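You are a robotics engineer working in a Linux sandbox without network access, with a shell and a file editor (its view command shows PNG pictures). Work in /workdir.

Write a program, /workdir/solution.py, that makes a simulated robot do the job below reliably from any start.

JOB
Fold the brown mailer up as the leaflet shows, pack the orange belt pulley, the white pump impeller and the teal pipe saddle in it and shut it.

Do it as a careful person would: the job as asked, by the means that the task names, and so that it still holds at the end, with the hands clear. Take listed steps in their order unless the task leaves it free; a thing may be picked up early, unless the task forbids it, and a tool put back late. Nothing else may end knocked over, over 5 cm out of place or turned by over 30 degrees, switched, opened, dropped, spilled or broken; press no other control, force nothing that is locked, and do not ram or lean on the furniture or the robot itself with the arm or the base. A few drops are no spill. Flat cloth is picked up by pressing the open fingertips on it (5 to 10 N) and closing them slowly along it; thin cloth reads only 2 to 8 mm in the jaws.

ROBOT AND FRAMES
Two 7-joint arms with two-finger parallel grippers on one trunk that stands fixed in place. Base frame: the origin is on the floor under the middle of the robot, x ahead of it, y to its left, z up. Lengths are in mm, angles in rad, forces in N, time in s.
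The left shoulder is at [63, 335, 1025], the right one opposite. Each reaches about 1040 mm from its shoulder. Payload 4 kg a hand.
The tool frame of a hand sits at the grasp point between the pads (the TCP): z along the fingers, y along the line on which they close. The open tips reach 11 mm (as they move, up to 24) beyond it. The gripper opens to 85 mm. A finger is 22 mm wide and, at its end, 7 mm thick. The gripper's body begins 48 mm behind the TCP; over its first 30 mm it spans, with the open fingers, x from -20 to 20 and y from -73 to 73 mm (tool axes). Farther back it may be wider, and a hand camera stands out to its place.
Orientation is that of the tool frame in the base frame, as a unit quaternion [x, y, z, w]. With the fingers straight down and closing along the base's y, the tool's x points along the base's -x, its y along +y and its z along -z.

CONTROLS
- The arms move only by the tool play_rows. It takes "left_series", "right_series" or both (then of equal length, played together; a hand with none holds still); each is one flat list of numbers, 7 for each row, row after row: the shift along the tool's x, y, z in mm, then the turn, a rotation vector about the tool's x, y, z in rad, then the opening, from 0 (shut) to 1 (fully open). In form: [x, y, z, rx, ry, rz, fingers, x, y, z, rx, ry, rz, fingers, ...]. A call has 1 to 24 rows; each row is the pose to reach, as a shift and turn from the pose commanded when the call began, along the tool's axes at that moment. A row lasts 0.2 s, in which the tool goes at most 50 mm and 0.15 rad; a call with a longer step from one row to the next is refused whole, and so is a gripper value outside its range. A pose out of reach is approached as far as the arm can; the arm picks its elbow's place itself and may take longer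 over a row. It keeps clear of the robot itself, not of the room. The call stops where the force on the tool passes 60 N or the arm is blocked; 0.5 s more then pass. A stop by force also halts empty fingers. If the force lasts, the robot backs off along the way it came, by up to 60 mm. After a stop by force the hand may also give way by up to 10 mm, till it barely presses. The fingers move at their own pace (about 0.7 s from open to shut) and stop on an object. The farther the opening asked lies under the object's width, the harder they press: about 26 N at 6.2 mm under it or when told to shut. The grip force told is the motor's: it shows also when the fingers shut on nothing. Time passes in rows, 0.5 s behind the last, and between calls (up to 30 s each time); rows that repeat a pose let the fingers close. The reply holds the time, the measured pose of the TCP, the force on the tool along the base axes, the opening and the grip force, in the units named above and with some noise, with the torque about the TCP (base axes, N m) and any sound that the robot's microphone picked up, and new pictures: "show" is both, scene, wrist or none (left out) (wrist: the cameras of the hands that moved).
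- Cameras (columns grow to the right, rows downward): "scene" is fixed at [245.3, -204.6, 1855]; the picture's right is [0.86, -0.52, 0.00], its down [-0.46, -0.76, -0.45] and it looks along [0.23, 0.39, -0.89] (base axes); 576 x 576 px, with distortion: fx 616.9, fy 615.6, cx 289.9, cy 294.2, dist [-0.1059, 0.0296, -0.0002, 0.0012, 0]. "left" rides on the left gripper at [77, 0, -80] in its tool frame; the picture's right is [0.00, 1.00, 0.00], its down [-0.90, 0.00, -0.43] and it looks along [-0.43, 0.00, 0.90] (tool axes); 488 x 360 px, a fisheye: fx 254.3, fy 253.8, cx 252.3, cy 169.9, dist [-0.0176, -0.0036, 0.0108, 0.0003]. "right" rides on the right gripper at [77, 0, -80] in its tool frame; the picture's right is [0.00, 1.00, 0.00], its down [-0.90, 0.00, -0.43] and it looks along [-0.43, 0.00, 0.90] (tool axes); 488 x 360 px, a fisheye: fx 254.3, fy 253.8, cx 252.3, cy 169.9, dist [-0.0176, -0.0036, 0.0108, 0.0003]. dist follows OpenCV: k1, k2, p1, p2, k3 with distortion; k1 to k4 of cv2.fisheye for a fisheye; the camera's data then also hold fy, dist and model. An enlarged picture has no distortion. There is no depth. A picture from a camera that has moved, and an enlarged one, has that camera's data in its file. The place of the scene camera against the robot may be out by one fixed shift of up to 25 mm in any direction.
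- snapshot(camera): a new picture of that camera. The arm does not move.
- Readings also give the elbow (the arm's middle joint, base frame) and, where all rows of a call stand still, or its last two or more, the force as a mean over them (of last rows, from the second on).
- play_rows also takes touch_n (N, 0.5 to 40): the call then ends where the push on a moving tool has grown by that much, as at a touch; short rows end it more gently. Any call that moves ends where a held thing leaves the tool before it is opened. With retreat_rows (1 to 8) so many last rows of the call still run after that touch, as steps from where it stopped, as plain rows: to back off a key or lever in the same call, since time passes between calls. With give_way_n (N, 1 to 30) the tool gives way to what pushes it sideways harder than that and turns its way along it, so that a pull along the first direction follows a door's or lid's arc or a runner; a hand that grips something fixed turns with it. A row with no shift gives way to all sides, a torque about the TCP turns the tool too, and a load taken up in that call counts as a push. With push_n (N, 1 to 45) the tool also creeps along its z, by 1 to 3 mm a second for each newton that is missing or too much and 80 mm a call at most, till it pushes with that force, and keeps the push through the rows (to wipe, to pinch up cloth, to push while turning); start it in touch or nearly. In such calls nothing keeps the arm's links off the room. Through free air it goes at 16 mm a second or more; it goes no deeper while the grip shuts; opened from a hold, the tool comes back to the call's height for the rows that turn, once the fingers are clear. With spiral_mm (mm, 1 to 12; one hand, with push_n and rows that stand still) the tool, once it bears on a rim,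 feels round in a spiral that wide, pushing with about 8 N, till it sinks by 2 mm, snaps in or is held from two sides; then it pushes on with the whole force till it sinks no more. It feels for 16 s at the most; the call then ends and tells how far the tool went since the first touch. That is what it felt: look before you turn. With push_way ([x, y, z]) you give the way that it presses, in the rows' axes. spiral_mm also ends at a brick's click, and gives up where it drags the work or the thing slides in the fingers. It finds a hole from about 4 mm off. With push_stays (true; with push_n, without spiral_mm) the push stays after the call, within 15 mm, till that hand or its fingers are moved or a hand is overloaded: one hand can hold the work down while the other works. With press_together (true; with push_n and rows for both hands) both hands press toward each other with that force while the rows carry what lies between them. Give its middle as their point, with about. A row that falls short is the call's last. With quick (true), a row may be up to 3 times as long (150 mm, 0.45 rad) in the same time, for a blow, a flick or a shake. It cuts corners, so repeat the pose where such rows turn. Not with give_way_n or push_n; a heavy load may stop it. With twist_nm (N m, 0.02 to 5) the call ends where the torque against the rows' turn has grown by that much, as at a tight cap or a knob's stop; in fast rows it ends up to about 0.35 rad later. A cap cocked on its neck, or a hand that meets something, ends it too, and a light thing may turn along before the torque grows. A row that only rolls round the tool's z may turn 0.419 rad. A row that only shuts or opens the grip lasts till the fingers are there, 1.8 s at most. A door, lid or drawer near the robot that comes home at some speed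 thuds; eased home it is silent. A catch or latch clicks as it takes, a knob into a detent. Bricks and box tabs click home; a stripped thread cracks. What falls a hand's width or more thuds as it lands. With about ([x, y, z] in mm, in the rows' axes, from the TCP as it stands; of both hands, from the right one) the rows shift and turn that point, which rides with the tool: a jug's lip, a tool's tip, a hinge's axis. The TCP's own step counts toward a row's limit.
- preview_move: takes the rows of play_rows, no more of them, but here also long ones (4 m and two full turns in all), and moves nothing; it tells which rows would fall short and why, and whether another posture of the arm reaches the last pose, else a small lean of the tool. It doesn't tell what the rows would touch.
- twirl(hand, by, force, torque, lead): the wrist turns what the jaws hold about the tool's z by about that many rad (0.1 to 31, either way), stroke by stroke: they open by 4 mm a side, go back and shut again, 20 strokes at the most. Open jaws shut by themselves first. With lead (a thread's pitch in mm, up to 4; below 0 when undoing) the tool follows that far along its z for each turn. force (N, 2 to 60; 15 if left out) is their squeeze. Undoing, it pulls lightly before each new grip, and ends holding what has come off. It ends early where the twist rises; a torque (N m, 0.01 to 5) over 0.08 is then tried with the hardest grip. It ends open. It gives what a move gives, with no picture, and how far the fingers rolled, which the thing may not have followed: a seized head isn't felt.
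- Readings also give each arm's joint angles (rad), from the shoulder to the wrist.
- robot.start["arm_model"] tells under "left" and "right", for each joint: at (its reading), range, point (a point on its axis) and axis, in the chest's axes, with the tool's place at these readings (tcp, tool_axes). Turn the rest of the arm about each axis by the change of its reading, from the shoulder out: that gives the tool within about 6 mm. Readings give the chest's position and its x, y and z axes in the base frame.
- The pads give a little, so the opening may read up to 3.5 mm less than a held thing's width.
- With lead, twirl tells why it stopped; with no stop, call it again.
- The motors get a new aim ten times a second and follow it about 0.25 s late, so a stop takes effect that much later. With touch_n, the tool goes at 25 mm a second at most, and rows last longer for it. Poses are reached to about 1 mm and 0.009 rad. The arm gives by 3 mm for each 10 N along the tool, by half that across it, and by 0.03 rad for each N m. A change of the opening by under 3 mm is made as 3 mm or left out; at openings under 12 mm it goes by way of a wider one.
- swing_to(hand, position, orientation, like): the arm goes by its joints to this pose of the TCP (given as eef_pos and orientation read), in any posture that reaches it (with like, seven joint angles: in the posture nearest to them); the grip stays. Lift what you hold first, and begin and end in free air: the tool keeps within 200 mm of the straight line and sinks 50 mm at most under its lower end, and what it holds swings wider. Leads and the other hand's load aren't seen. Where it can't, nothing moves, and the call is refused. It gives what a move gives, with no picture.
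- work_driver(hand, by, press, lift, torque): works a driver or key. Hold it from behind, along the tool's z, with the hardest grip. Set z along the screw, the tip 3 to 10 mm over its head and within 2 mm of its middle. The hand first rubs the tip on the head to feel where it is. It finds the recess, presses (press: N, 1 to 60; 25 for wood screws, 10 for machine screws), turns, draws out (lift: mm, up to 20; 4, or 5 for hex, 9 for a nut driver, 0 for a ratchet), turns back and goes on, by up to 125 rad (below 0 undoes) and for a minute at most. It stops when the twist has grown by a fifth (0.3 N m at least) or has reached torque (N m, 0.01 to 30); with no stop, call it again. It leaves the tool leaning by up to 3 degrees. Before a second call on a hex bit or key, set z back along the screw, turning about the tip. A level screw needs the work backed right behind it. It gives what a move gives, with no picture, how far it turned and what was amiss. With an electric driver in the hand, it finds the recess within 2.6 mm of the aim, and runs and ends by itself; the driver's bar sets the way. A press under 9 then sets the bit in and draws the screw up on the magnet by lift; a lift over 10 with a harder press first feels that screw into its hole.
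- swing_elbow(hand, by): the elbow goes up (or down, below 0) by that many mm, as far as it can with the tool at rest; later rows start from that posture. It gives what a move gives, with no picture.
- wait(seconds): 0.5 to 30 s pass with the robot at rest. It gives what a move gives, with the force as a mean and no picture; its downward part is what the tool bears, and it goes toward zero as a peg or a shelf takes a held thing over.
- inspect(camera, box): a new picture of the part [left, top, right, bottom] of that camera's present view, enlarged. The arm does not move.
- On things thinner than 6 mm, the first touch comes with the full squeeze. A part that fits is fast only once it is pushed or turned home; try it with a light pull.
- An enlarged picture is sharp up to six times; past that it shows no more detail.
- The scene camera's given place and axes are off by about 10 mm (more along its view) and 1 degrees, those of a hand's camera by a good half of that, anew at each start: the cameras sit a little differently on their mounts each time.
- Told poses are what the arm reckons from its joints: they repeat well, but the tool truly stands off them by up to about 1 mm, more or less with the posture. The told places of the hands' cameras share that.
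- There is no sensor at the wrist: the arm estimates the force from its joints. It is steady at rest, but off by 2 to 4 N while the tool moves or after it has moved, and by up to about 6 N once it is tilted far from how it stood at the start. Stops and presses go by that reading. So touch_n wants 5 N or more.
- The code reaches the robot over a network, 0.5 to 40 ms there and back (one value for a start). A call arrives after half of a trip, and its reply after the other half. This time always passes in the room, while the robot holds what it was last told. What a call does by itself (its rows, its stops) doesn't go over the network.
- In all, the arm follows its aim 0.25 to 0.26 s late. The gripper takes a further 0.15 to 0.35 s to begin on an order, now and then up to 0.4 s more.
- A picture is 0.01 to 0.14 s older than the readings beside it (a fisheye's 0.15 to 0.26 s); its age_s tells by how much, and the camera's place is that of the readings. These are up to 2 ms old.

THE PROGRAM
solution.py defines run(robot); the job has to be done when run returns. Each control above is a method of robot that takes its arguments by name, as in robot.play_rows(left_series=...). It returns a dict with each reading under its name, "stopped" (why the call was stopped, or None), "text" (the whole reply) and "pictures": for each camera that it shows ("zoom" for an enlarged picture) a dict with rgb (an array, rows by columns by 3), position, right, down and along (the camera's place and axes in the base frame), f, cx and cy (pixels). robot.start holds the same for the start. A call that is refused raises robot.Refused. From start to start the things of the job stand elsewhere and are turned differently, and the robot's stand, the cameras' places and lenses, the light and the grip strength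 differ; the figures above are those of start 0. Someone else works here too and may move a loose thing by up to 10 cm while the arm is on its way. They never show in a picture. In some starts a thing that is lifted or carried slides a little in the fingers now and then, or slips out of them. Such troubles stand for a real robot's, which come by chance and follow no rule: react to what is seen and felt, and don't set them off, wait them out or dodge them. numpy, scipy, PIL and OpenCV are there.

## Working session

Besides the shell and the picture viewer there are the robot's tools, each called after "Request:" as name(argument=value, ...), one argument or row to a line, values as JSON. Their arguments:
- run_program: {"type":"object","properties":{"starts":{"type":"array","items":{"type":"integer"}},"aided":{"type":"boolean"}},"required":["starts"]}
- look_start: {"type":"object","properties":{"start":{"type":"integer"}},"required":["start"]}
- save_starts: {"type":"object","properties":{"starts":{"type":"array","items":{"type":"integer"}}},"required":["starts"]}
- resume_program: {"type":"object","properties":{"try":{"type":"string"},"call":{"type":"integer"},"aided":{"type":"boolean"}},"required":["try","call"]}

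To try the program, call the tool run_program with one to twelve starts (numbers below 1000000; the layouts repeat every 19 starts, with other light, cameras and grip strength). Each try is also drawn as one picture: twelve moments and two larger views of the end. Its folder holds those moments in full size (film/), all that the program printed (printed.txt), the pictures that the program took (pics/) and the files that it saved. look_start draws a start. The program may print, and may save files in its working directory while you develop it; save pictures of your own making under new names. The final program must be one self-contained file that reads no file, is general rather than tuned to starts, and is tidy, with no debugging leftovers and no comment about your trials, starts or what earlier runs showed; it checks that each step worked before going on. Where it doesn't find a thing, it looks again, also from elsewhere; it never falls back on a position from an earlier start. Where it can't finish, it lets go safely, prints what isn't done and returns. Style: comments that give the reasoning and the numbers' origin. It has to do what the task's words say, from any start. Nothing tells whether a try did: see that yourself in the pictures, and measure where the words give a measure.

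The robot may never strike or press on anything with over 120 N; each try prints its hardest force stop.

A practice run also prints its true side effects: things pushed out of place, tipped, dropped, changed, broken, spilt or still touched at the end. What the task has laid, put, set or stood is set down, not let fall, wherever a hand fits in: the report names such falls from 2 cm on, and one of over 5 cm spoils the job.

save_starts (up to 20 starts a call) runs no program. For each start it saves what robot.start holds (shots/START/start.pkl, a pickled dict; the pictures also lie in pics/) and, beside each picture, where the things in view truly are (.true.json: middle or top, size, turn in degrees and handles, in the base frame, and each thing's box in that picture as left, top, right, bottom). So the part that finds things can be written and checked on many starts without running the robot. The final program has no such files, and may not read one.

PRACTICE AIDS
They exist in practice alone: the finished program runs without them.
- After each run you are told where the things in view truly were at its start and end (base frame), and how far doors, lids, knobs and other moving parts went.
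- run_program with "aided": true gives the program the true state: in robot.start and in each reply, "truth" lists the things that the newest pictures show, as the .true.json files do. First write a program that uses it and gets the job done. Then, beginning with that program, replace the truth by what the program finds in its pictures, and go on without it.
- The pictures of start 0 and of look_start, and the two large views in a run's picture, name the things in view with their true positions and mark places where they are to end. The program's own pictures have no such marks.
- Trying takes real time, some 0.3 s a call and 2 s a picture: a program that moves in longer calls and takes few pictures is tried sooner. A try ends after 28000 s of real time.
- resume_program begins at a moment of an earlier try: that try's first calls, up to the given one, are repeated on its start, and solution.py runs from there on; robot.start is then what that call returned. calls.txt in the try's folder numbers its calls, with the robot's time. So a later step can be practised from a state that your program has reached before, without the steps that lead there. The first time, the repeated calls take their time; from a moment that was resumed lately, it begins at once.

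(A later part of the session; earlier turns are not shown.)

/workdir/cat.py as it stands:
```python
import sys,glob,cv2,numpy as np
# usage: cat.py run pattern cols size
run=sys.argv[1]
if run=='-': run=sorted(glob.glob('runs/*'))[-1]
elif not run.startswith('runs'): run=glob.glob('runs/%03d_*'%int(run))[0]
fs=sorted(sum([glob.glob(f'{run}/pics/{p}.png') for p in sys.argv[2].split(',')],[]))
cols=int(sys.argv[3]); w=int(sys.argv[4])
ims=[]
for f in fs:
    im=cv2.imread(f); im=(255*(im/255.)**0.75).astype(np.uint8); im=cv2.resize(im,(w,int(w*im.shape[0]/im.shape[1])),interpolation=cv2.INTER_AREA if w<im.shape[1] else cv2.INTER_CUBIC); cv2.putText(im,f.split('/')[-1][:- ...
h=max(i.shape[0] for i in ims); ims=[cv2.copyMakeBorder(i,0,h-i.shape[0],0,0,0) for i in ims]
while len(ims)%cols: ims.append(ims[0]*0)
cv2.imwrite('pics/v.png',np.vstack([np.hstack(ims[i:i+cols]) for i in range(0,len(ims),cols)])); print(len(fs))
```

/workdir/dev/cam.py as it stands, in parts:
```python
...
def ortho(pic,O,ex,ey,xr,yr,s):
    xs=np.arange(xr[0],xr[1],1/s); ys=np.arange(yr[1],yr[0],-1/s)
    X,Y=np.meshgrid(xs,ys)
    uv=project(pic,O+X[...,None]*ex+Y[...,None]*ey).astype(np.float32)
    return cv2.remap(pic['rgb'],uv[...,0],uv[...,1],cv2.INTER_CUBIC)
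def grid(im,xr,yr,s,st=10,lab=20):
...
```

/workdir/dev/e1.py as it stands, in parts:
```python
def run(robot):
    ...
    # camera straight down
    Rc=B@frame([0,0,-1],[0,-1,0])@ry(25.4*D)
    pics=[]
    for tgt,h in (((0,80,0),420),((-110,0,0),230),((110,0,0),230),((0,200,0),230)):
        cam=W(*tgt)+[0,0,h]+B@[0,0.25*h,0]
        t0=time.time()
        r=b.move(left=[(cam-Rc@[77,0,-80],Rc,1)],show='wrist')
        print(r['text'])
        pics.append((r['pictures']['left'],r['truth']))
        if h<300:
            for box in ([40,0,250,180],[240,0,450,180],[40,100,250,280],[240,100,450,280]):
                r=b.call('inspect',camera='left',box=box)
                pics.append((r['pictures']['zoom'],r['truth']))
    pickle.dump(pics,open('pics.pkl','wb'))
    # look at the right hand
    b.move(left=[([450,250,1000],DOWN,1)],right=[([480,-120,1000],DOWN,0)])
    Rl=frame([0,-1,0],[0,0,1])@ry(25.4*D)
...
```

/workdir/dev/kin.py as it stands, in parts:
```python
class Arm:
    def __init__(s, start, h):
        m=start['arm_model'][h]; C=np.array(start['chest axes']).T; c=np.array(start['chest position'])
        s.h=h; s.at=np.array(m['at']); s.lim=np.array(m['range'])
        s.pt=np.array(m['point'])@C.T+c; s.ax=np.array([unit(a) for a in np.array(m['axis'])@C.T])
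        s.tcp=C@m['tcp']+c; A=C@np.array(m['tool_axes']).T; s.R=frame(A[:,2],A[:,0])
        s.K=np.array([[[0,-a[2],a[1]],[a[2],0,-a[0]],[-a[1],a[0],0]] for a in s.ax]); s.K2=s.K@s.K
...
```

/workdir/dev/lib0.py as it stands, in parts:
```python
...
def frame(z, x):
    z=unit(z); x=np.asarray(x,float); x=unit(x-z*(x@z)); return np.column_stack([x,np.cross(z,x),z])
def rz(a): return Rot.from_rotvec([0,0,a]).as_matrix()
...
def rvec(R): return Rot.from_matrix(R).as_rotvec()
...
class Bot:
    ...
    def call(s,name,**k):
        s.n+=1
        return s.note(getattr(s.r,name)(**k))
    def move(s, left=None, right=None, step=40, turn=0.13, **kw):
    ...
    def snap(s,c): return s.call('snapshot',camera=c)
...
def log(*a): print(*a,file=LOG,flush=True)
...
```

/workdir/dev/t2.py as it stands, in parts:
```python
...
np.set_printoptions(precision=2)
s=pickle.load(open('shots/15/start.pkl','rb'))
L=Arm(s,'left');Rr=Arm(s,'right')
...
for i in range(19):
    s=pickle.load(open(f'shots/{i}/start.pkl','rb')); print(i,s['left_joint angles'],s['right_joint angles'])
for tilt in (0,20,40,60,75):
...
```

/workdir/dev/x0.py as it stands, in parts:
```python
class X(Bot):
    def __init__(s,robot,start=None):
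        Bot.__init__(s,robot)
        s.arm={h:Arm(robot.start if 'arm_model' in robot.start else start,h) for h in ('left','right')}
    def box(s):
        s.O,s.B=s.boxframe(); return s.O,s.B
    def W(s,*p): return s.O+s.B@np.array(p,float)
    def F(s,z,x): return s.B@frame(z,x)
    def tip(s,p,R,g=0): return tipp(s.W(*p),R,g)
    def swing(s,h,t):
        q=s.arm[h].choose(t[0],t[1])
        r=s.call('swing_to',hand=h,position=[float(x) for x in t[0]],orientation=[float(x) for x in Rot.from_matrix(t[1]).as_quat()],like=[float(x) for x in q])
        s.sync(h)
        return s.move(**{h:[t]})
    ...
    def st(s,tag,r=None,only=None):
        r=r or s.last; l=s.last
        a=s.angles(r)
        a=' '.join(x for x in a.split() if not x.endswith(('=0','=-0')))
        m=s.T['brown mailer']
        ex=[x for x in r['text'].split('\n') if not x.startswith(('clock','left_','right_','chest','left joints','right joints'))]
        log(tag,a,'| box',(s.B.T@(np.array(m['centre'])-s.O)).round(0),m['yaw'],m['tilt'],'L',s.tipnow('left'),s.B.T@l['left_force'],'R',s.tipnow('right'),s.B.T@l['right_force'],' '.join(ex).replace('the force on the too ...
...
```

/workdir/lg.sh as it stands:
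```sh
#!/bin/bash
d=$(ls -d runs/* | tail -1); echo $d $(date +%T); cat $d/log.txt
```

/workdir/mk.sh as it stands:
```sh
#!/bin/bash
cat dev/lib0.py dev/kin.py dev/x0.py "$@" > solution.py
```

```bash
cd /workdir; tail -9 runs/007_start15/calls.txt; python3 - <<'EOF'
import pickle
s=pickle.load(open('shots/15/start.pkl','rb'))
d={k:s[k] for k in ('arm_model','chest axes','chest position')}
open('dev/model.py','w').write('MODEL='+repr(d)+'\n')
EOF
sed -i 's/def __init__(s,robot,start=None)/def __init__(s,robot,start=MODEL)/' dev/x0.py
sed -i 's#dev/kin.py#dev/kin.py dev/model.py#' mk.sh
cat > dev/e2.py <<'EOF'
def run(robot):
    b=X(robot); b.grip['left']=0;b.grip['right']=1
    b.move(right=[(None,None,1)]); b.box(); b.st('0')
    U=35
    def RRf(t): return b.F([0,np.sin(t*D),-np.cos(t*D)],[1,0,0])
    RR=RRf(12); side=1 if (b.B.T@RR[:,1])[1]<0 else -1
    p,R=b.cmd['right']
    b.move(right=[(p+b.B@[0,-30,10],R,1)],step=10); b.st('rel')
    b.call('wait',seconds=5); b.st('w5')
    b.call('wait',seconds=30); b.st('w30')
    b.move(right=[b.tip((U,-110,120),RR,1),b.tip((U,-160,120),RR,0)])
    RR=b.F([0,np.sin(35*D),-np.cos(35*D)],[0,1,0])
    b.move(right=[b.tip((U,-160,10),RR,0)],show='wrist');b.st('look')
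    def arc(a,L,R): return (b.W(U,-51.5-L*np.cos(a*D)-1.5*np.sin(a*D),1.5+L*np.sin(a*D)-1.5*np.cos(a*D))-R@[11,0,23.8],R,0)
    for top in (60,90):
        b.move(right=[arc(a,58,RR) for a in range(15,top+1,5)],step=5); b.st('arc%d'%top)
        b.move(right=[arc(a,58,RR) for a in range(top,14,-5)],step=5); b.st('rel')
    RL=b.F([0.8,-0.4,-1],[0,1,0])
    b.move(left=[b.tip((U,40,30),RL),b.tip((-60,40,30),RL)])
    b.move(left=[b.tip((-60,40,0),RL)],step=4)
    RR=b.F([0,np.sin(55*D),-np.cos(55*D)],[0,1,0])
    for top in (90,110,130):
        b.move(right=[arc(a,55,RR) for a in range(30,top+1,5)],step=5); b.st('arc%d'%top)
        if top==90: b.call('wait',seconds=30); b.st('w30')
        b.move(right=[arc(a,55,RR) for a in range(top,29,-5)],step=5); b.st('rel')
    b.call('wait',seconds=30); b.st('w30')
    b.snap('right');b.snap('left')
EOF
./mk.sh dev/e2.py
```

```text
23 45.3 s play_rows
24 46.8 s play_rows
25 48.3 s play_rows
26 48.3 s snapshot
27 48.3 s snapshot
28 49.7 s play_rows
29 51.0 s play_rows
30 52.3 s play_rows
31 53.6 s play_rows
```

Request:
resume_program(
  try="runs/007_start15",
  call=25,
  aided=true,
)

```text
start 15: the program ran to its end; ended at 206 s after 25 calls; force stops 0; side effects: parcel is still touched; picture: runs/011_start15/film.png
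truly, at the start (base frame, mm): brown mailer middle [479.0, 160.0, 741.0], turned -87.0 degrees; orange belt pulley middle [561.0, -141.0, 752.0], turned -89.0 degrees; brown mailer inside top [483.0, 160.0, 743.0], turned -87.0 degrees; white pump impeller middle [631.0, -139.0, 752.0], turned -89.0 degrees; teal pipe saddle middle [701.0, -137.0, 752.0], turned -89.0 degrees; brown mailer left outer wall middle [472.0, 282.0, 741.0], turned to -0.0 degrees (shut 90.0, open 0.0); brown mailer left back ear middle [556.0, 272.0, 741.0], turned to 0.0 degrees (shut 90.0, open 0.0); brown mailer back wall middle [564.0, 165.0, 741.0], turned to -0.0 degrees (shut 90.0, open 0.0); brown mailer left wall top middle [469.0, 320.0, 741.0], turned to -0.0 degrees (shut 90.0, open 0.0); brown mailer left front ear middle [389.0, 262.0, 741.0], turned to -0.0 degrees (shut 90.0, open 0.0); brown mailer front wall middle [394.0, 155.0, 741.0], turned to 0.0 degrees (shut 90.0, open 0.0); grey order tray middle [631.0, -139.0, 744.0], turned -89.0 degrees; brown mailer left inner wall middle [467.0, 356.0, 741.0], turned to -0.0 degrees (shut 90.0, open 0.0); brown mailer right inner wall middle [491.0, -36.0, 741.0], turned to -0.0 degrees (shut 90.0, open 0.0); brown mailer left lid wing middle [642.0, 272.0, 741.0], turned to 0.0 degrees (shut 90.0, open 0.0); brown mailer lid middle [648.0, 170.0, 741.0], turned to -0.0 degrees (shut 90.0, open 0.0)
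truly, at the end (base frame, mm): brown mailer middle [491.0, 157.0, 742.0], turned -83.0 degrees; orange belt pulley middle [561.0, -141.0, 752.0], turned -89.0 degrees; brown mailer inside top [495.0, 157.0, 743.0], turned -83.0 degrees; white pump impeller middle [631.0, -139.0, 752.0], turned -89.0 degrees; teal pipe saddle middle [701.0, -137.0, 752.0], turned -89.0 degrees; brown mailer left back ear middle [562.0, 274.0, 742.0], turned to 0.2 degrees (shut 90.0, open 0.0); brown mailer front wall middle [426.0, 149.0, 772.0], turned to 63.8 degrees (shut 90.0, open 0.0); brown mailer left outer wall middle [477.0, 278.0, 742.0], turned to 0.6 degrees (shut 90.0, open 0.0); brown mailer back wall middle [577.0, 167.0, 742.0], turned to 0.2 degrees (shut 90.0, open 0.0); brown mailer left wall top middle [472.0, 315.0, 742.0], turned to -0.0 degrees (shut 90.0, open 0.0); brown mailer right front ear middle [439.0, 42.0, 771.0], turned to -0.0 degrees (shut 90.0, open 0.0); brown mailer left front ear middle [413.0, 255.0, 771.0], turned to -0.0 degrees (shut 90.0, open 0.0); brown mailer left lid wing middle [647.0, 278.0, 742.0], turned to 0.0 degrees (shut 90.0, open 0.0); brown mailer left inner wall middle [468.0, 351.0, 743.0], turned to -0.0 degrees (shut 90.0, open 0.0); brown mailer lid middle [660.0, 177.0, 742.0], turned to -0.1 degrees (shut 90.0, open 0.0); brown mailer right outer wall middle [506.0, 35.0, 742.0], turned to 0.4 degrees (shut 90.0, open 0.0)
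truly, parts that move: brown mailer left outer wall turns from 90 (shut) to 0 (open) degrees: -0 at the start, -0 to 1.7 on the way, 0.6 at the end; brown mailer left back ear turns from 90 (shut) to 0 (open) degrees: 0 at the start, 0 to 0.2 on the way, 0.2 at the end; brown mailer back wall turns from 90 (shut) to 0 (open) degrees: -0 at the start, -0 to 13.2 on the way, 0.2 at the end; brown mailer left wall top turns from 90 (shut) to 0 (open) degrees: -0 at the start, -0 to -0 on the way, -0 at the end; brown mailer left front ear turns from 90 (shut) to 0 (open) degrees: -0 at the start, -0 to -0 on the way, -0 at the end; brown mailer front wall turns from 90 (shut) to 0 (open) degrees: 0 at the start, 0 to 126.1 on the way, 63.8 at the end; brown mailer left inner wall turns from 90 (shut) to 0 (open) degrees: -0 at the start, -0 to -0 on the way, -0 at the end; brown mailer right inner wall turns from 90 (shut) to 0 (open) degrees: -0 at the start, -0 to -0 on the way, -0 at the end
```

```bash
cd /workdir; ./lg.sh
```

```text
runs/011_start15 01:50:46
0 fw=52 low=1 row=1 | box [0. 0. 1.] -88.0 0 L [35.5 40.9  5. ] [-0.2  6.3 11.5] R [ 33.6 -49.4  62.8] [ -1.1 -11.1   3.9] 
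rel fw=23 low=1 row=1 | box [0. 0. 1.] -88.0 0 L [35.4 40.5  5. ] [-0.2  5.6 11.6] R [ 36.  -74.7  70.2] [ 1.3 -0.8  0.2] 
w5 fw=23 low=1 row=1 | box [-0. -1.  1.] -88.0 0 L [35.3 40.2  5.1] [-0.4  5.1 12.1] R [ 36.  -74.9  70.2] [ 1.3 -0.6  0.3] 
w30 fw=23 low=1 row=1 | box [-0. -2.  2.] -88.0 0 L [35.7 39.1  5.2] [-0.7  3.4 12.8] R [ 36.  -75.   70.2] [ 1.3 -0.8  0.3] 
look fw=22 low=1 row=1 | box [-0. -2.  2.] -88.0 0 L [35.8 39.   5.2] [-1.2  3.  13.5] R [  36.3 -154.3    6.8] [-1.7 -0.3  1.5] 
arc60 bw=10 fw=41 low=1 row=2 | box [-0. -1. 11.] -88.0 10 L [35.6 39.   5.6] [-0.7  3.3 13.7] R [ 37.4 -85.4  41.7] [ 0.5 -3.2 -2.8] 
rel fw=26 low=1 row=1 | box [-0. -2.  2.] -88.0 0 L [35.6 38.5  5.1] [-0.8  2.9 13. ] R [  37.  -110.8    6.8] [-0.6  1.   0.6] 
arc90 bw=13 fw=76 low=2 row=2 | box [-0. -1. 13.] -88.0 13 L [35.5 38.7  5.7] [-0.6  3.5 13.8] R [ 36.8 -60.2  50.7] [-1.2 -7.  -1.8] 
rel fw=36 low=1 row=1 | box [-0. -2.  2.] -88.0 0 L [35.5 38.4  5. ] [-0.8  2.7 13.1] R [  36.4 -110.7    6.6] [-1.3 -0.9  0.7] 
arc90 bw=5 fw=87 low=1 | box [ 2. -0.  6.] -86.0 5 L [-60.1  35.4   6.5] [-0.3 -2.8 26.6] R [ 38.1 -55.5  45.2] [ 2.6 -5.4 -4.8] 
w30 bw=5 fw=84 low=1 | box [3. 3. 6.] -85.0 5 L [-59.9  36.9   6.4] [ 0.6 -0.1 25.6] R [ 38.1 -54.3  45.6] [ 2.2 -3.9 -4.8] 
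rel fw=49 low=1 | box [3. 3. 2.] -85.0 0 L [-59.9  36.8   6.1] [ 0.6 -0.3 25. ] R [  36.6 -100.7   15.9] [-2.8  0.4 -1.5] 
arc110 bw=1 fw=107 low=1 | box [4. 4. 2.] -84.0 1 L [-59.7  37.3   6.1] [ 1.   0.5 24.4] R [ 36.4 -36.1  43.3] [-2.2 -4.4 -2.5] 
rel fw=54 low=1 | box [4. 5. 2.] -84.0 0 L [-59.7  37.4   6.1] [ 0.9  0.5 24.9] R [  37.3 -101.4   15.2] [-1.4  2.4 -2.9] 
arc130 fw=126 low=1 | box [4. 5. 1.] -83.0 0 L [-59.6  37.5   6.1] [ 1.1  1.5 24.5] R [ 36.8 -20.2  35.8] [-1.2 -5.  -0.3] 
rel fw=64 low=1 | box [4. 5. 2.] -83.0 0 L [-59.4  37.9   6.2] [ 1.1  1.4 24.6] R [  37.  -100.9   15.6] [-1.8  1.  -3.4] 
w30 fw=64 low=1 | box [4. 5. 2.] -83.0 0 L [-59.3  37.9   6.2] [ 1.3  1.5 24.7] R [  37.  -100.9   15.7] [-1.9  1.  -3.5] 
```

```bash
cd /workdir; tail -4 runs/011_start15/calls.txt; cat > dev/e2.py <<'EOF'
def run(robot):
    b=X(robot); b.grip['left']=0;b.grip['right']=0
    b.move(right=[(None,None,0)]); b.box(); b.st('0')
    U=45
    def arc(a,L,R): return (b.W(U,-51.5-L*np.cos(a*D)-1.5*np.sin(a*D),1.5+L*np.sin(a*D)-1.5*np.cos(a*D))-R@[11,0,23.8],R,0)
    def Rt(a): 
        t=np.interp(a,[90,170],[55,5]); return b.F([0,np.sin(t*D),-np.cos(t*D)],[0,1,0])
    for top,w in ((150,0),(150,30),(150,30),(165,0),(178,0),(178,30)):
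        b.move(right=[arc(a,52,Rt(a)) for a in list(range(50,top,8))+[top]],step=8); b.st('arc%d'%top)
        if w: b.call('wait',seconds=w)
        b.move(right=[arc(a,52,Rt(a)) for a in range(top,50,-8)],step=8); b.st('rel')
    b.call('wait',seconds=30); b.st('w30')
    # bend back
    R=b.F([0,0,-1],[0,1,0])
    b.move(right=[b.tip((U,-110,120),R),b.tip((U,10,120),R),b.tip((U,10,58),R)],show='wrist');b.st('in')
    for v,z in ((-60,55),(-75,45),(-90,30)):
        b.move(right=[b.tip((U,-40,58),R),b.tip((U,v+11,z),R)],step=8);b.st('back')
        b.move(right=[b.tip((U,-40,58),R),b.tip((U,0,58),R)],step=8);b.st('rel')
EOF
./mk.sh dev/e2.py
```

```text
47 175.2 s play_rows
48 205.7 s wait
49 205.7 s snapshot
50 205.8 s snapshot
```

Request:
resume_program(
  try="runs/011_start15",
  call=47,
  aided=true,
)

```text
start 15: the program ran to its end; ended at 360 s after 24 calls; force stops 0; side effects: parcel is still touched; picture: runs/012_start15/film.png
truly, at the start (base frame, mm): brown mailer middle [479.0, 160.0, 741.0], turned -87.0 degrees; orange belt pulley middle [561.0, -141.0, 752.0], turned -89.0 degrees; brown mailer inside top [483.0, 160.0, 743.0], turned -87.0 degrees; white pump impeller middle [631.0, -139.0, 752.0], turned -89.0 degrees; teal pipe saddle middle [701.0, -137.0, 752.0], turned -89.0 degrees; brown mailer left outer wall middle [472.0, 282.0, 741.0], turned to -0.0 degrees (shut 90.0, open 0.0); brown mailer left back ear middle [556.0, 272.0, 741.0], turned to 0.0 degrees (shut 90.0, open 0.0); brown mailer back wall middle [564.0, 165.0, 741.0], turned to -0.0 degrees (shut 90.0, open 0.0); brown mailer left wall top middle [469.0, 320.0, 741.0], turned to -0.0 degrees (shut 90.0, open 0.0); brown mailer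 left front ear middle [389.0, 262.0, 741.0], turned to -0.0 degrees (shut 90.0, open 0.0); brown mailer front wall middle [394.0, 155.0, 741.0], turned to 0.0 degrees (shut 90.0, open 0.0); grey order tray middle [631.0, -139.0, 744.0], turned -89.0 degrees; brown mailer left inner wall middle [467.0, 356.0, 741.0], turned to -0.0 degrees (shut 90.0, open 0.0); brown mailer right inner wall middle [491.0, -36.0, 741.0], turned to -0.0 degrees (shut 90.0, open 0.0); brown mailer left lid wing middle [642.0, 272.0, 741.0], turned to 0.0 degrees (shut 90.0, open 0.0); brown mailer lid middle [648.0, 170.0, 741.0], turned to -0.0 degrees (shut 90.0, open 0.0)
truly, at the end (base frame, mm): brown mailer middle [494.0, 156.0, 742.0], turned -81.0 degrees; orange belt pulley middle [561.0, -141.0, 752.0], turned -89.0 degrees; brown mailer inside top [498.0, 157.0, 743.0], turned -81.0 degrees; white pump impeller middle [631.0, -139.0, 752.0], turned -89.0 degrees; teal pipe saddle middle [701.0, -137.0, 752.0], turned -89.0 degrees; brown mailer left back ear middle [561.0, 275.0, 742.0], turned to 0.2 degrees (shut 90.0, open 0.0); brown mailer left outer wall middle [475.0, 277.0, 742.0], turned to 0.9 degrees (shut 90.0, open 0.0); brown mailer back wall middle [579.0, 169.0, 742.0], turned to 0.3 degrees (shut 90.0, open 0.0); brown mailer front wall middle [429.0, 146.0, 772.0], turned to 64.3 degrees (shut 90.0, open 0.0); brown mailer left wall top middle [470.0, 314.0, 743.0], turned to -0.1 degrees (shut 90.0, open 0.0); brown mailer right front ear middle [441.0, 40.0, 769.0], turned to -12.8 degrees (shut 90.0, open 0.0); brown mailer right outer wall middle [512.0, 35.0, 742.0], turned to 0.5 degrees (shut 90.0, open 0.0); brown mailer left front ear middle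 [408.0, 252.0, 769.0], turned to -12.6 degrees (shut 90.0, open 0.0); brown mailer left lid wing middle [645.0, 283.0, 742.0], turned to 0.0 degrees (shut 90.0, open 0.0); brown mailer left inner wall middle [464.0, 350.0, 743.0], turned to -0.1 degrees (shut 90.0, open 0.0); brown mailer right back ear middle [593.0, 63.0, 742.0], turned to 0.1 degrees (shut 90.0, open 0.0)
truly, parts that move: brown mailer left outer wall turns from 90 (shut) to 0 (open) degrees: -0 at the start, -0 to 1.7 on the way, 0.9 at the end; brown mailer left back ear turns from 90 (shut) to 0 (open) degrees: 0 at the start, 0 to 0.2 on the way, 0.2 at the end; brown mailer back wall turns from 90 (shut) to 0 (open) degrees: -0 at the start, -0 to 13.2 on the way, 0.3 at the end; brown mailer left wall top turns from 90 (shut) to 0 (open) degrees: -0 at the start, -0.1 to -0 on the way, -0.1 at the end; brown mailer left front ear turns from 90 (shut) to 0 (open) degrees: -0 at the start, -77 to -0 on the way, -12.6 at the end; brown mailer front wall turns from 90 (shut) to 0 (open) degrees: 0 at the start, 0 to 160.8 on the way, 64.3 at the end; brown mailer left inner wall turns from 90 (shut) to 0 (open) degrees: -0 at the start, -0.1 to -0 on the way, -0.1 at the end; brown mailer right inner wall turns from 90 (shut) to 0 (open) degrees: -0 at the start, -0 to -0 on the way, -0 at the end
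```

```bash
cd /workdir; ./lg.sh
```

```text
runs/012_start15 01:55:47
0 fw=64 low=1 | box [0. 0. 2.] -83.0 0 L [-60.4  38.4   6. ] [ 1.3  1.5 24.7] R [  23.4 -108.4   15.5] [-1.7  1.2 -3.3] 
arc150 fw=142 lfe=-12 rfe=-12 | box [1. 2. 1.] -82.0 0 L [-60.4  38.7   6. ] [ 1.1  2.  24. ] R [ 45.2 -18.7  31.1] [ 2.8 -9.2  7.2] 
rel fw=73 lfe=-1 rfe=-1 | box [1. 2. 2.] -82.0 0 L [-60.4  38.8   6. ] [ 1.2  1.9 24.6] R [ 45.4 -89.   33.2] [ 0.1 -0.4 -3.5] 
arc150 fw=141 lfe=-11 rfe=-11 | box [1. 3. 1.] -82.0 0 L [-60.5  38.9   6. ] [ 1.4  2.2 24. ] R [ 44.9 -19.1  30.9] [ 1.2 -7.1  6.6] 
rel fw=85 lfe=-5 rfe=-5 | box [1. 3. 2.] -81.0 0 L [-60.6  39.    6.2] [ 1.1  2.2 24.7] R [ 45.  -88.9  33.6] [-3.6 -0.6 -2. ] 
arc150 fw=141 lfe=-13 rfe=-13 | box [1. 4. 1.] -81.0 0 L [-60.6  39.1   6.2] [ 1.1  2.4 24.2] R [ 44.5 -18.7  29.9] [ 0.6 -6.9  4. ] 
rel fw=85 lfe=-5 rfe=-5 | box [1. 4. 2.] -81.0 0 L [-60.7  39.2   6.2] [ 1.1  2.5 24.6] R [ 44.7 -89.5  33. ] [-1.2  0.9 -2. ] 
arc165 fw=147 lfe=-27 rfe=-27 row=1 | box [3. 6. 1.] -80.0 0 L [-60.8  39.5   6.2] [ 1.3  3.5 23.1] R [ 43.9 -13.6  26.8] [ 2.7 -9.6 17.3] 
rel fw=86 lfe=-12 rfe=-12 row=1 | box [3. 6. 2.] -80.0 0 L [-60.8  39.5   6.2] [ 1.2  3.  24. ] R [ 45.6 -90.3  33.3] [-1.8  0.8 -2.7] 
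arc178 fw=154 lfe=-48 rfe=-48 row=1 | box [3. 6. 1.] -80.0 0 L [-60.9  39.5   6.2] [ 1.2  3.7 23. ] R [ 43.8 -12.2  21.4] [  7.3 -13.9  25.1] 
rel fw=89 lfe=-35 rfe=-35 row=1 | box [3. 6. 2.] -80.0 0 L [-60.9  39.5   6.2] [ 1.3  3.  24. ] R [ 45.9 -86.6  35.4] [-1.6  0.6 -3.4] 
arc178 fw=161 lfe=-75 rfe=-75 row=1 | box [3. 6. 1.] -80.0 0 L [-61.   39.5   6.2] [ 1.3  3.4 23.3] R [ 43.4 -10.5  16.3] [  1.9 -10.5  17.7] 
rel fw=96 lfe=-44 rfe=-44 row=1 | box [3. 7. 2.] -79.0 0 L [-61.2  39.6   6.2] [ 0.9  3.  24.1] R [ 45.1 -86.6  35.6] [-3.1  0.8 -3. ] 
w30 fw=96 lfe=-44 rfe=-44 row=1 | box [3. 7. 2.] -79.0 0 L [-61.1  39.4   6.2] [ 1.   2.6 24.2] R [ 45.3 -86.3  35.8] [-3.3  0.6 -2.8] 
in fw=96 lfe=-44 rfe=-44 row=1 | box [3. 7. 2.] -79.0 0 L [-61.   39.3   6.2] [ 1.   2.6 24.3] R [45.2 10.5 58.9] [-1.  -1.9 -0.1] 
back bw=3 fw=68 lfe=-45 low=1 rfe=-44 row=1 | box [3. 7. 4.] -79.0 3 L [-61.   39.3   6.4] [ 0.9  2.6 24.7] R [ 45.5 -46.8  57.7] [-0.3  1.4  5. ] 
rel fw=81 lfe=-43 low=1 rfe=-44 row=1 | box [3. 6. 2.] -79.0 0 L [-61.   39.1   6.2] [ 1.   2.3 24.3] R [45.7 -0.8 58. ] [-0.5 -1.9  1.3] 
back bw=3 fw=48 lfe=-17 low=1 rfe=-17 row=1 | box [2. 5. 4.] -80.0 3 L [-61.   38.9   6.2] [ 1.   1.5 24.3] R [ 45.7 -63.8  45.4] [-1.1  0.4  2.4] 
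rel fw=78 lfe=-31 low=1 rfe=-31 row=1 | box [2. 5. 2.] -80.0 0 L [-61.   38.8   6.1] [ 1.2  1.4 24. ] R [45.4 -0.3 57.7] [ 1.1 -2.5  0.4] 
back fw=32 lfe=-3 low=1 rfe=-3 | box [1. 3. 2.] -81.0 0 L [-61.   38.3   6.1] [ 0.7  0.9 24.2] R [ 46.  -78.8  30.3] [-1.5 -1.1  0.9] 
rel fw=64 lfe=-13 low=1 rfe=-13 | box [1. 3. 2.] -81.0 0 L [-61.   38.4   6.1] [ 0.9  0.9 24.3] R [45.7 -1.  57.2] [-0.2 -3.3  1.5] 
```

```bash
cd /workdir
cat > dev/t3.py <<'EOF'
import sys; sys.path.insert(0,'dev')
from lib0 import *; from cam import *
ims=[]
for i in range(19):
    s=pickle.load(open(f'shots/{i}/start.pkl','rb'))
    xr=(-600,800);yr=(150,1100);sc=0.29
    o=ortho(s['pictures']['scene'],np.array([0,0,740.]),np.array([0,-1.,0]),np.array([1.,0,0]),(-800,600),yr,sc)
    o=(255*(o/255.)**0.7).astype(np.uint8)
    o=grid(o,(-800,600),yr,sc,100,200); cv2.putText(o,str(i),(370,270),0,0.6,(255,0,0),2); ims.append(o)
ims.append(o*0)
cv2.imwrite('pics/v.png',np.vstack([np.hstack(ims[r*4:r*4+4]) for r in range(5)])[:,:,::-1])
EOF
python3 dev/t3.py
```

```text
(no output)
```

View /workdir/pics/v.png

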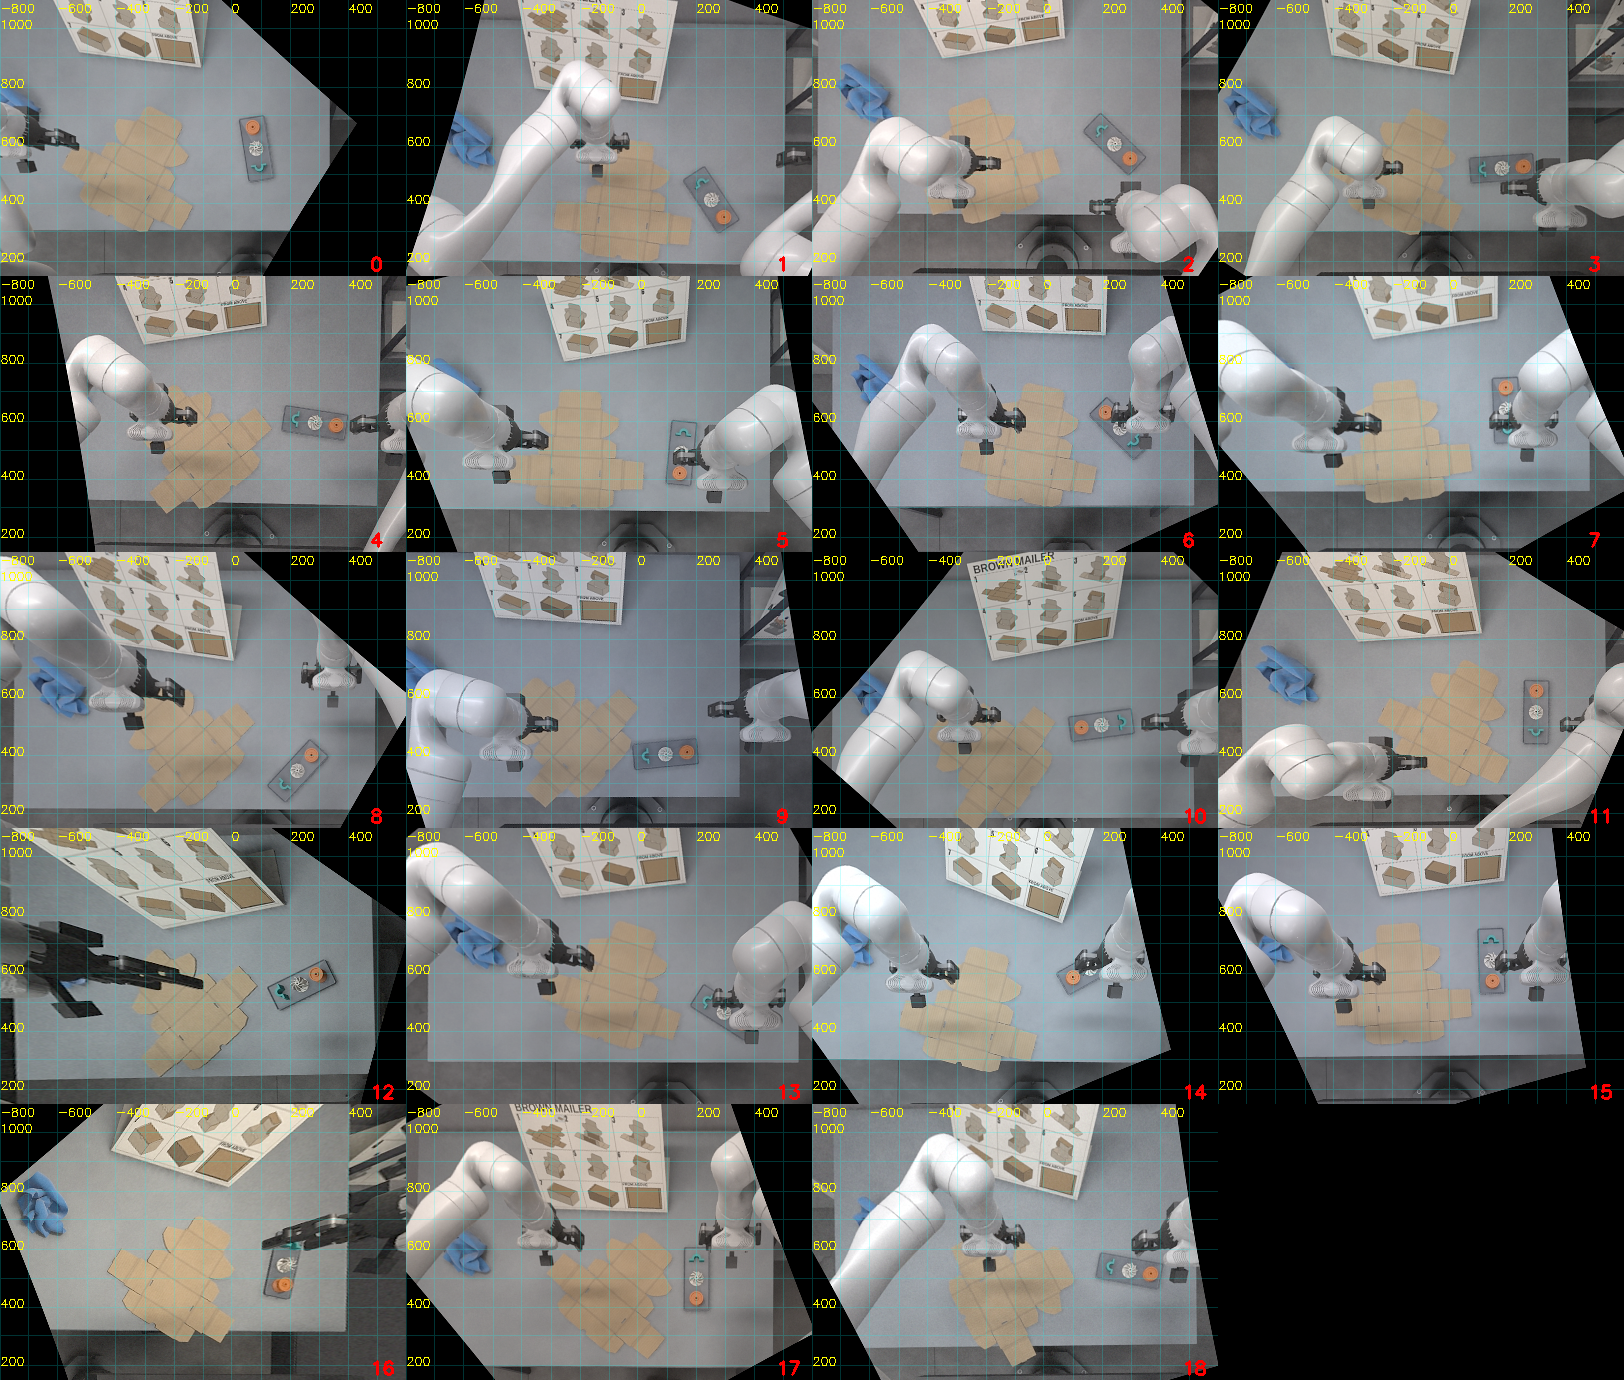

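```bash
cd /workdir; cat >> dev/x0.py <<'EOF'
    def prev(s,h,t,n=24):
        p0,R0=s.cmd[h]; v=rvec(R0.T@t[1]); d=R0.T@(t[0]-p0); ser=[]
        for k in range(1,n+1): ser+=list(d*k/n)+list(v*k/n)+[t[2]]
        r=s.r.preview_move(**{h+'_series':[float(x) for x in ser]})
        return r['text']
EOF
cat > dev/e4.py <<'EOF'
def run(robot):
    b=X(robot); b.box()
    V=lambda x:frame([0,0,-1],x)
    RL=b.F([0,0,-1],[0,1,0])
    b.swing('left',b.tip((-120,0,150),RL)); b.swing('right',b.tip((120,0,150),RL))
    b.move(left=[b.tip((-120,0,12),RL)],right=[b.tip((120,0,12),RL)])
    b.move(left=[b.tip((-120,0,1),RL)],right=[b.tip((120,0,1),RL)],step=3); b.st('press')
    O0,B0=b.O,b.B; y0=b.T['brown mailer']['yaw']; O1=np.array([300,120,740.])
    wl=[];wr=[]
    for k in np.linspace(0,1,21)[1:]:
        b.O=O0+(O1-O0)*k; b.B=rz((y0+(-90-y0)*k)*D); R=b.F([0,0,-1],[0,1,0])
        wl.append(b.tip((-120,0,1),R)); wr.append(b.tip((120,0,1),R))
    b.move(left=wl,right=wr); b.st('drag')
    b.move(left=[b.tip((-120,0,60),R)],right=[b.tip((120,0,60),R)],show='scene'); b.st('up')
    log(b.prev('right',b.tip((-120,0,60),R))[:500])
    b.move(left=[b.tip((-250,100,150),R)],right=[b.tip((30,0,0+20),R)])
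    log(b.prev('right',b.tip((30,-240,20),R))[:500])
    b.move(right=[b.tip((30,0,100),R)])
    log(b.prev('right',b.tip((30,-240,100),R))[:500])
EOF
./mk.sh dev/e4.py
```

```text
(no output)
```

Request:
run_program(
  starts=[17],
  aided=true,
)

```text
start 17: the program ran to its end; ended at 33 s after 13 calls; force stops 0; side effects: none; picture: runs/013_start17/film.png
truly, at the start (base frame, mm): brown mailer middle [423.0, 126.0, 741.0], turned -130.0 degrees; orange belt pulley middle [446.0, -186.0, 752.0], turned -90.0 degrees; brown mailer inside top [426.0, 124.0, 743.0], turned -130.0 degrees; white pump impeller middle [516.0, -186.0, 752.0], turned -90.0 degrees; teal pipe saddle middle [585.0, -185.0, 752.0], turned -90.0 degrees; brown mailer left outer wall middle [501.0, 220.0, 741.0], turned to -0.0 degrees (shut 90.0, open 0.0); brown mailer left back ear middle [556.0, 155.0, 741.0], turned to 0.0 degrees (shut 90.0, open 0.0); brown mailer left wall top middle [525.0, 249.0, 741.0], turned to -0.0 degrees (shut 90.0, open 0.0); brown mailer left inner wall middle [548.0, 277.0, 741.0], turned to -0.0 degrees (shut 90.0, open 0.0); brown mailer back wall middle [489.0, 71.0, 741.0], turned to -0.0 degrees (shut 90.0, open 0.0); brown mailer left front ear middle [427.0, 263.0, 741.0], turned to -0.0 degrees (shut 90.0, open 0.0); brown mailer left lid wing middle [618.0, 96.0, 741.0], turned to 0.0 degrees (shut 90.0, open 0.0); brown mailer front wall middle [357.0, 181.0, 741.0], turned to 0.0 degrees (shut 90.0, open 0.0); brown mailer lid middle [553.0, 18.0, 741.0], turned to -0.0 degrees (shut 90.0, open 0.0); brown mailer right back ear middle [419.0, -10.0, 741.0], turned to 0.0 degrees (shut 90.0, open 0.0); brown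 mailer right outer wall middle [344.0, 32.0, 741.0], turned to -0.0 degrees (shut 90.0, open 0.0)
truly, at the end (base frame, mm): brown mailer middle [339.0, 124.0, 742.0], turned -106.0 degrees; orange belt pulley middle [446.0, -186.0, 752.0], turned -90.0 degrees; brown mailer inside top [343.0, 123.0, 743.0], turned -106.0 degrees; white pump impeller middle [516.0, -186.0, 752.0], turned -90.0 degrees; teal pipe saddle middle [585.0, -185.0, 752.0], turned -90.0 degrees; brown mailer front wall middle [257.0, 147.0, 742.0], turned to 0.0 degrees (shut 90.0, open 0.0); brown mailer right outer wall middle [305.0, 6.0, 742.0], turned to -0.0 degrees (shut 90.0, open 0.0); brown mailer right front ear middle [229.0, 44.0, 742.0], turned to 0.0 degrees (shut 90.0, open 0.0); brown mailer right wall top middle [295.0, -30.0, 742.0], turned to 0.3 degrees (shut 90.0, open 0.0); brown mailer back wall middle [422.0, 100.0, 742.0], turned to 0.0 degrees (shut 90.0, open 0.0); brown mailer right back ear middle [390.0, -3.0, 742.0], turned to 0.0 degrees (shut 90.0, open 0.0); brown mailer left inner wall middle [394.0, 312.0, 742.0], turned to -0.0 degrees (shut 90.0, open 0.0); brown mailer left wall top middle [384.0, 277.0, 742.0], turned to 0.1 degrees (shut 90.0, open 0.0); brown mailer right inner wall middle [285.0, -65.0, 742.0], turned to -0.0 degrees (shut 90.0, open 0.0); brown mailer left front ear middle [288.0, 250.0, 742.0], turned to -0.0 degrees (shut 90.0, open 0.0); brown mailer left outer wall middle [373.0, 241.0, 742.0], turned to 0.0 degrees (shut 90.0, open 0.0)
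truly, parts that move: brown mailer left outer wall turns from 90 (shut) to 0 (open) degrees: -0 at the start, -0 to -0 on the way, 0 at the end; brown mailer left back ear turns from 90 (shut) to 0 (open) degrees: 0 at the start, 0 to 0.1 on the way, 0.1 at the end; brown mailer left wall top turns from 90 (shut) to 0 (open) degrees: -0 at the start, -0 to 0.1 on the way, 0.1 at the end; brown mailer left inner wall turns from 90 (shut) to 0 (open) degrees: -0 at the start, -0 to -0 on the way, -0 at the end; brown mailer back wall turns from 90 (shut) to 0 (open) degrees: -0 at the start, -0 to -0 on the way, 0 at the end; brown mailer left front ear turns from 90 (shut) to 0 (open) degrees: -0 at the start, -0 to -0 on the way, -0 at the end; brown mailer left lid wing turns from 90 (shut) to 0 (open) degrees: 0 at the start, 0 to 0 on the way, 0 at the end; brown mailer front wall turns from 90 (shut) to 0 (open) degrees: 0 at the start, 0 to 0 on the way, 0 at the end
```

```bash
cd /workdir; ./lg.sh
```

```text
runs/013_start17 02:01:19
press  | box [0. 0. 1.] -130.0 0 L [-120.3    0.5    2.5] [-1.6 -2.   4.8] R [119.5   0.9   2.6] [-0.4  0.8  4.1] 
drag  | box [-4. 40.  1.] -106.0 0 L [-119.6    0.7    2.4] [-1.9  3.9  6.3] R [120.4   1.5   2.6] [-1.4  3.1  5.4] 
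up  | box [-4. 39.  2.] -106.0 0 L [-119.3   -0.5   58.6] [-0.9  0.4 -0.6] R [120.7   0.5  59. ] [-1.2  1.4 -0.8] 
right hand would fall short: row 15, 16, 17, 18, 19, 20, 21, 22, 23, 24 (row 15: the arm would meet the other arm; short by 8.0 mm and 0.0 rad; no clear posture reaches the last pose from here; it does with the tool turned by [0.524, 0.0, 0.0] rad about the base axes)
every row is in reach
every row is in reach
```

```bash
cd /workdir; cat > dev/t3.py <<'EOF'
import sys; sys.path.insert(0,'dev')
from lib0 import *; from cam import *
ims=[]
for i in (1,5,9,13,10,16):
    s=pickle.load(open(f'shots/{i}/start.pkl','rb'))
    yr=(-200,300);sc=0.5
    o=ortho(s['pictures']['scene'],np.array([0,0,868.]),np.array([0,-1.,0]),np.array([1.,0,0]),(-500,500),yr,sc)
    o=(255*(o/255.)**0.5).astype(np.uint8)
    o=grid(o,(-500,500),yr,sc,50,100); ims.append(o)
cv2.imwrite('pics/v.png',np.vstack([np.hstack(ims[r*3:r*3+3]) for r in range(2)])[:,:,::-1])
EOF
python3 dev/t3.py
```

```text
(no output)
```

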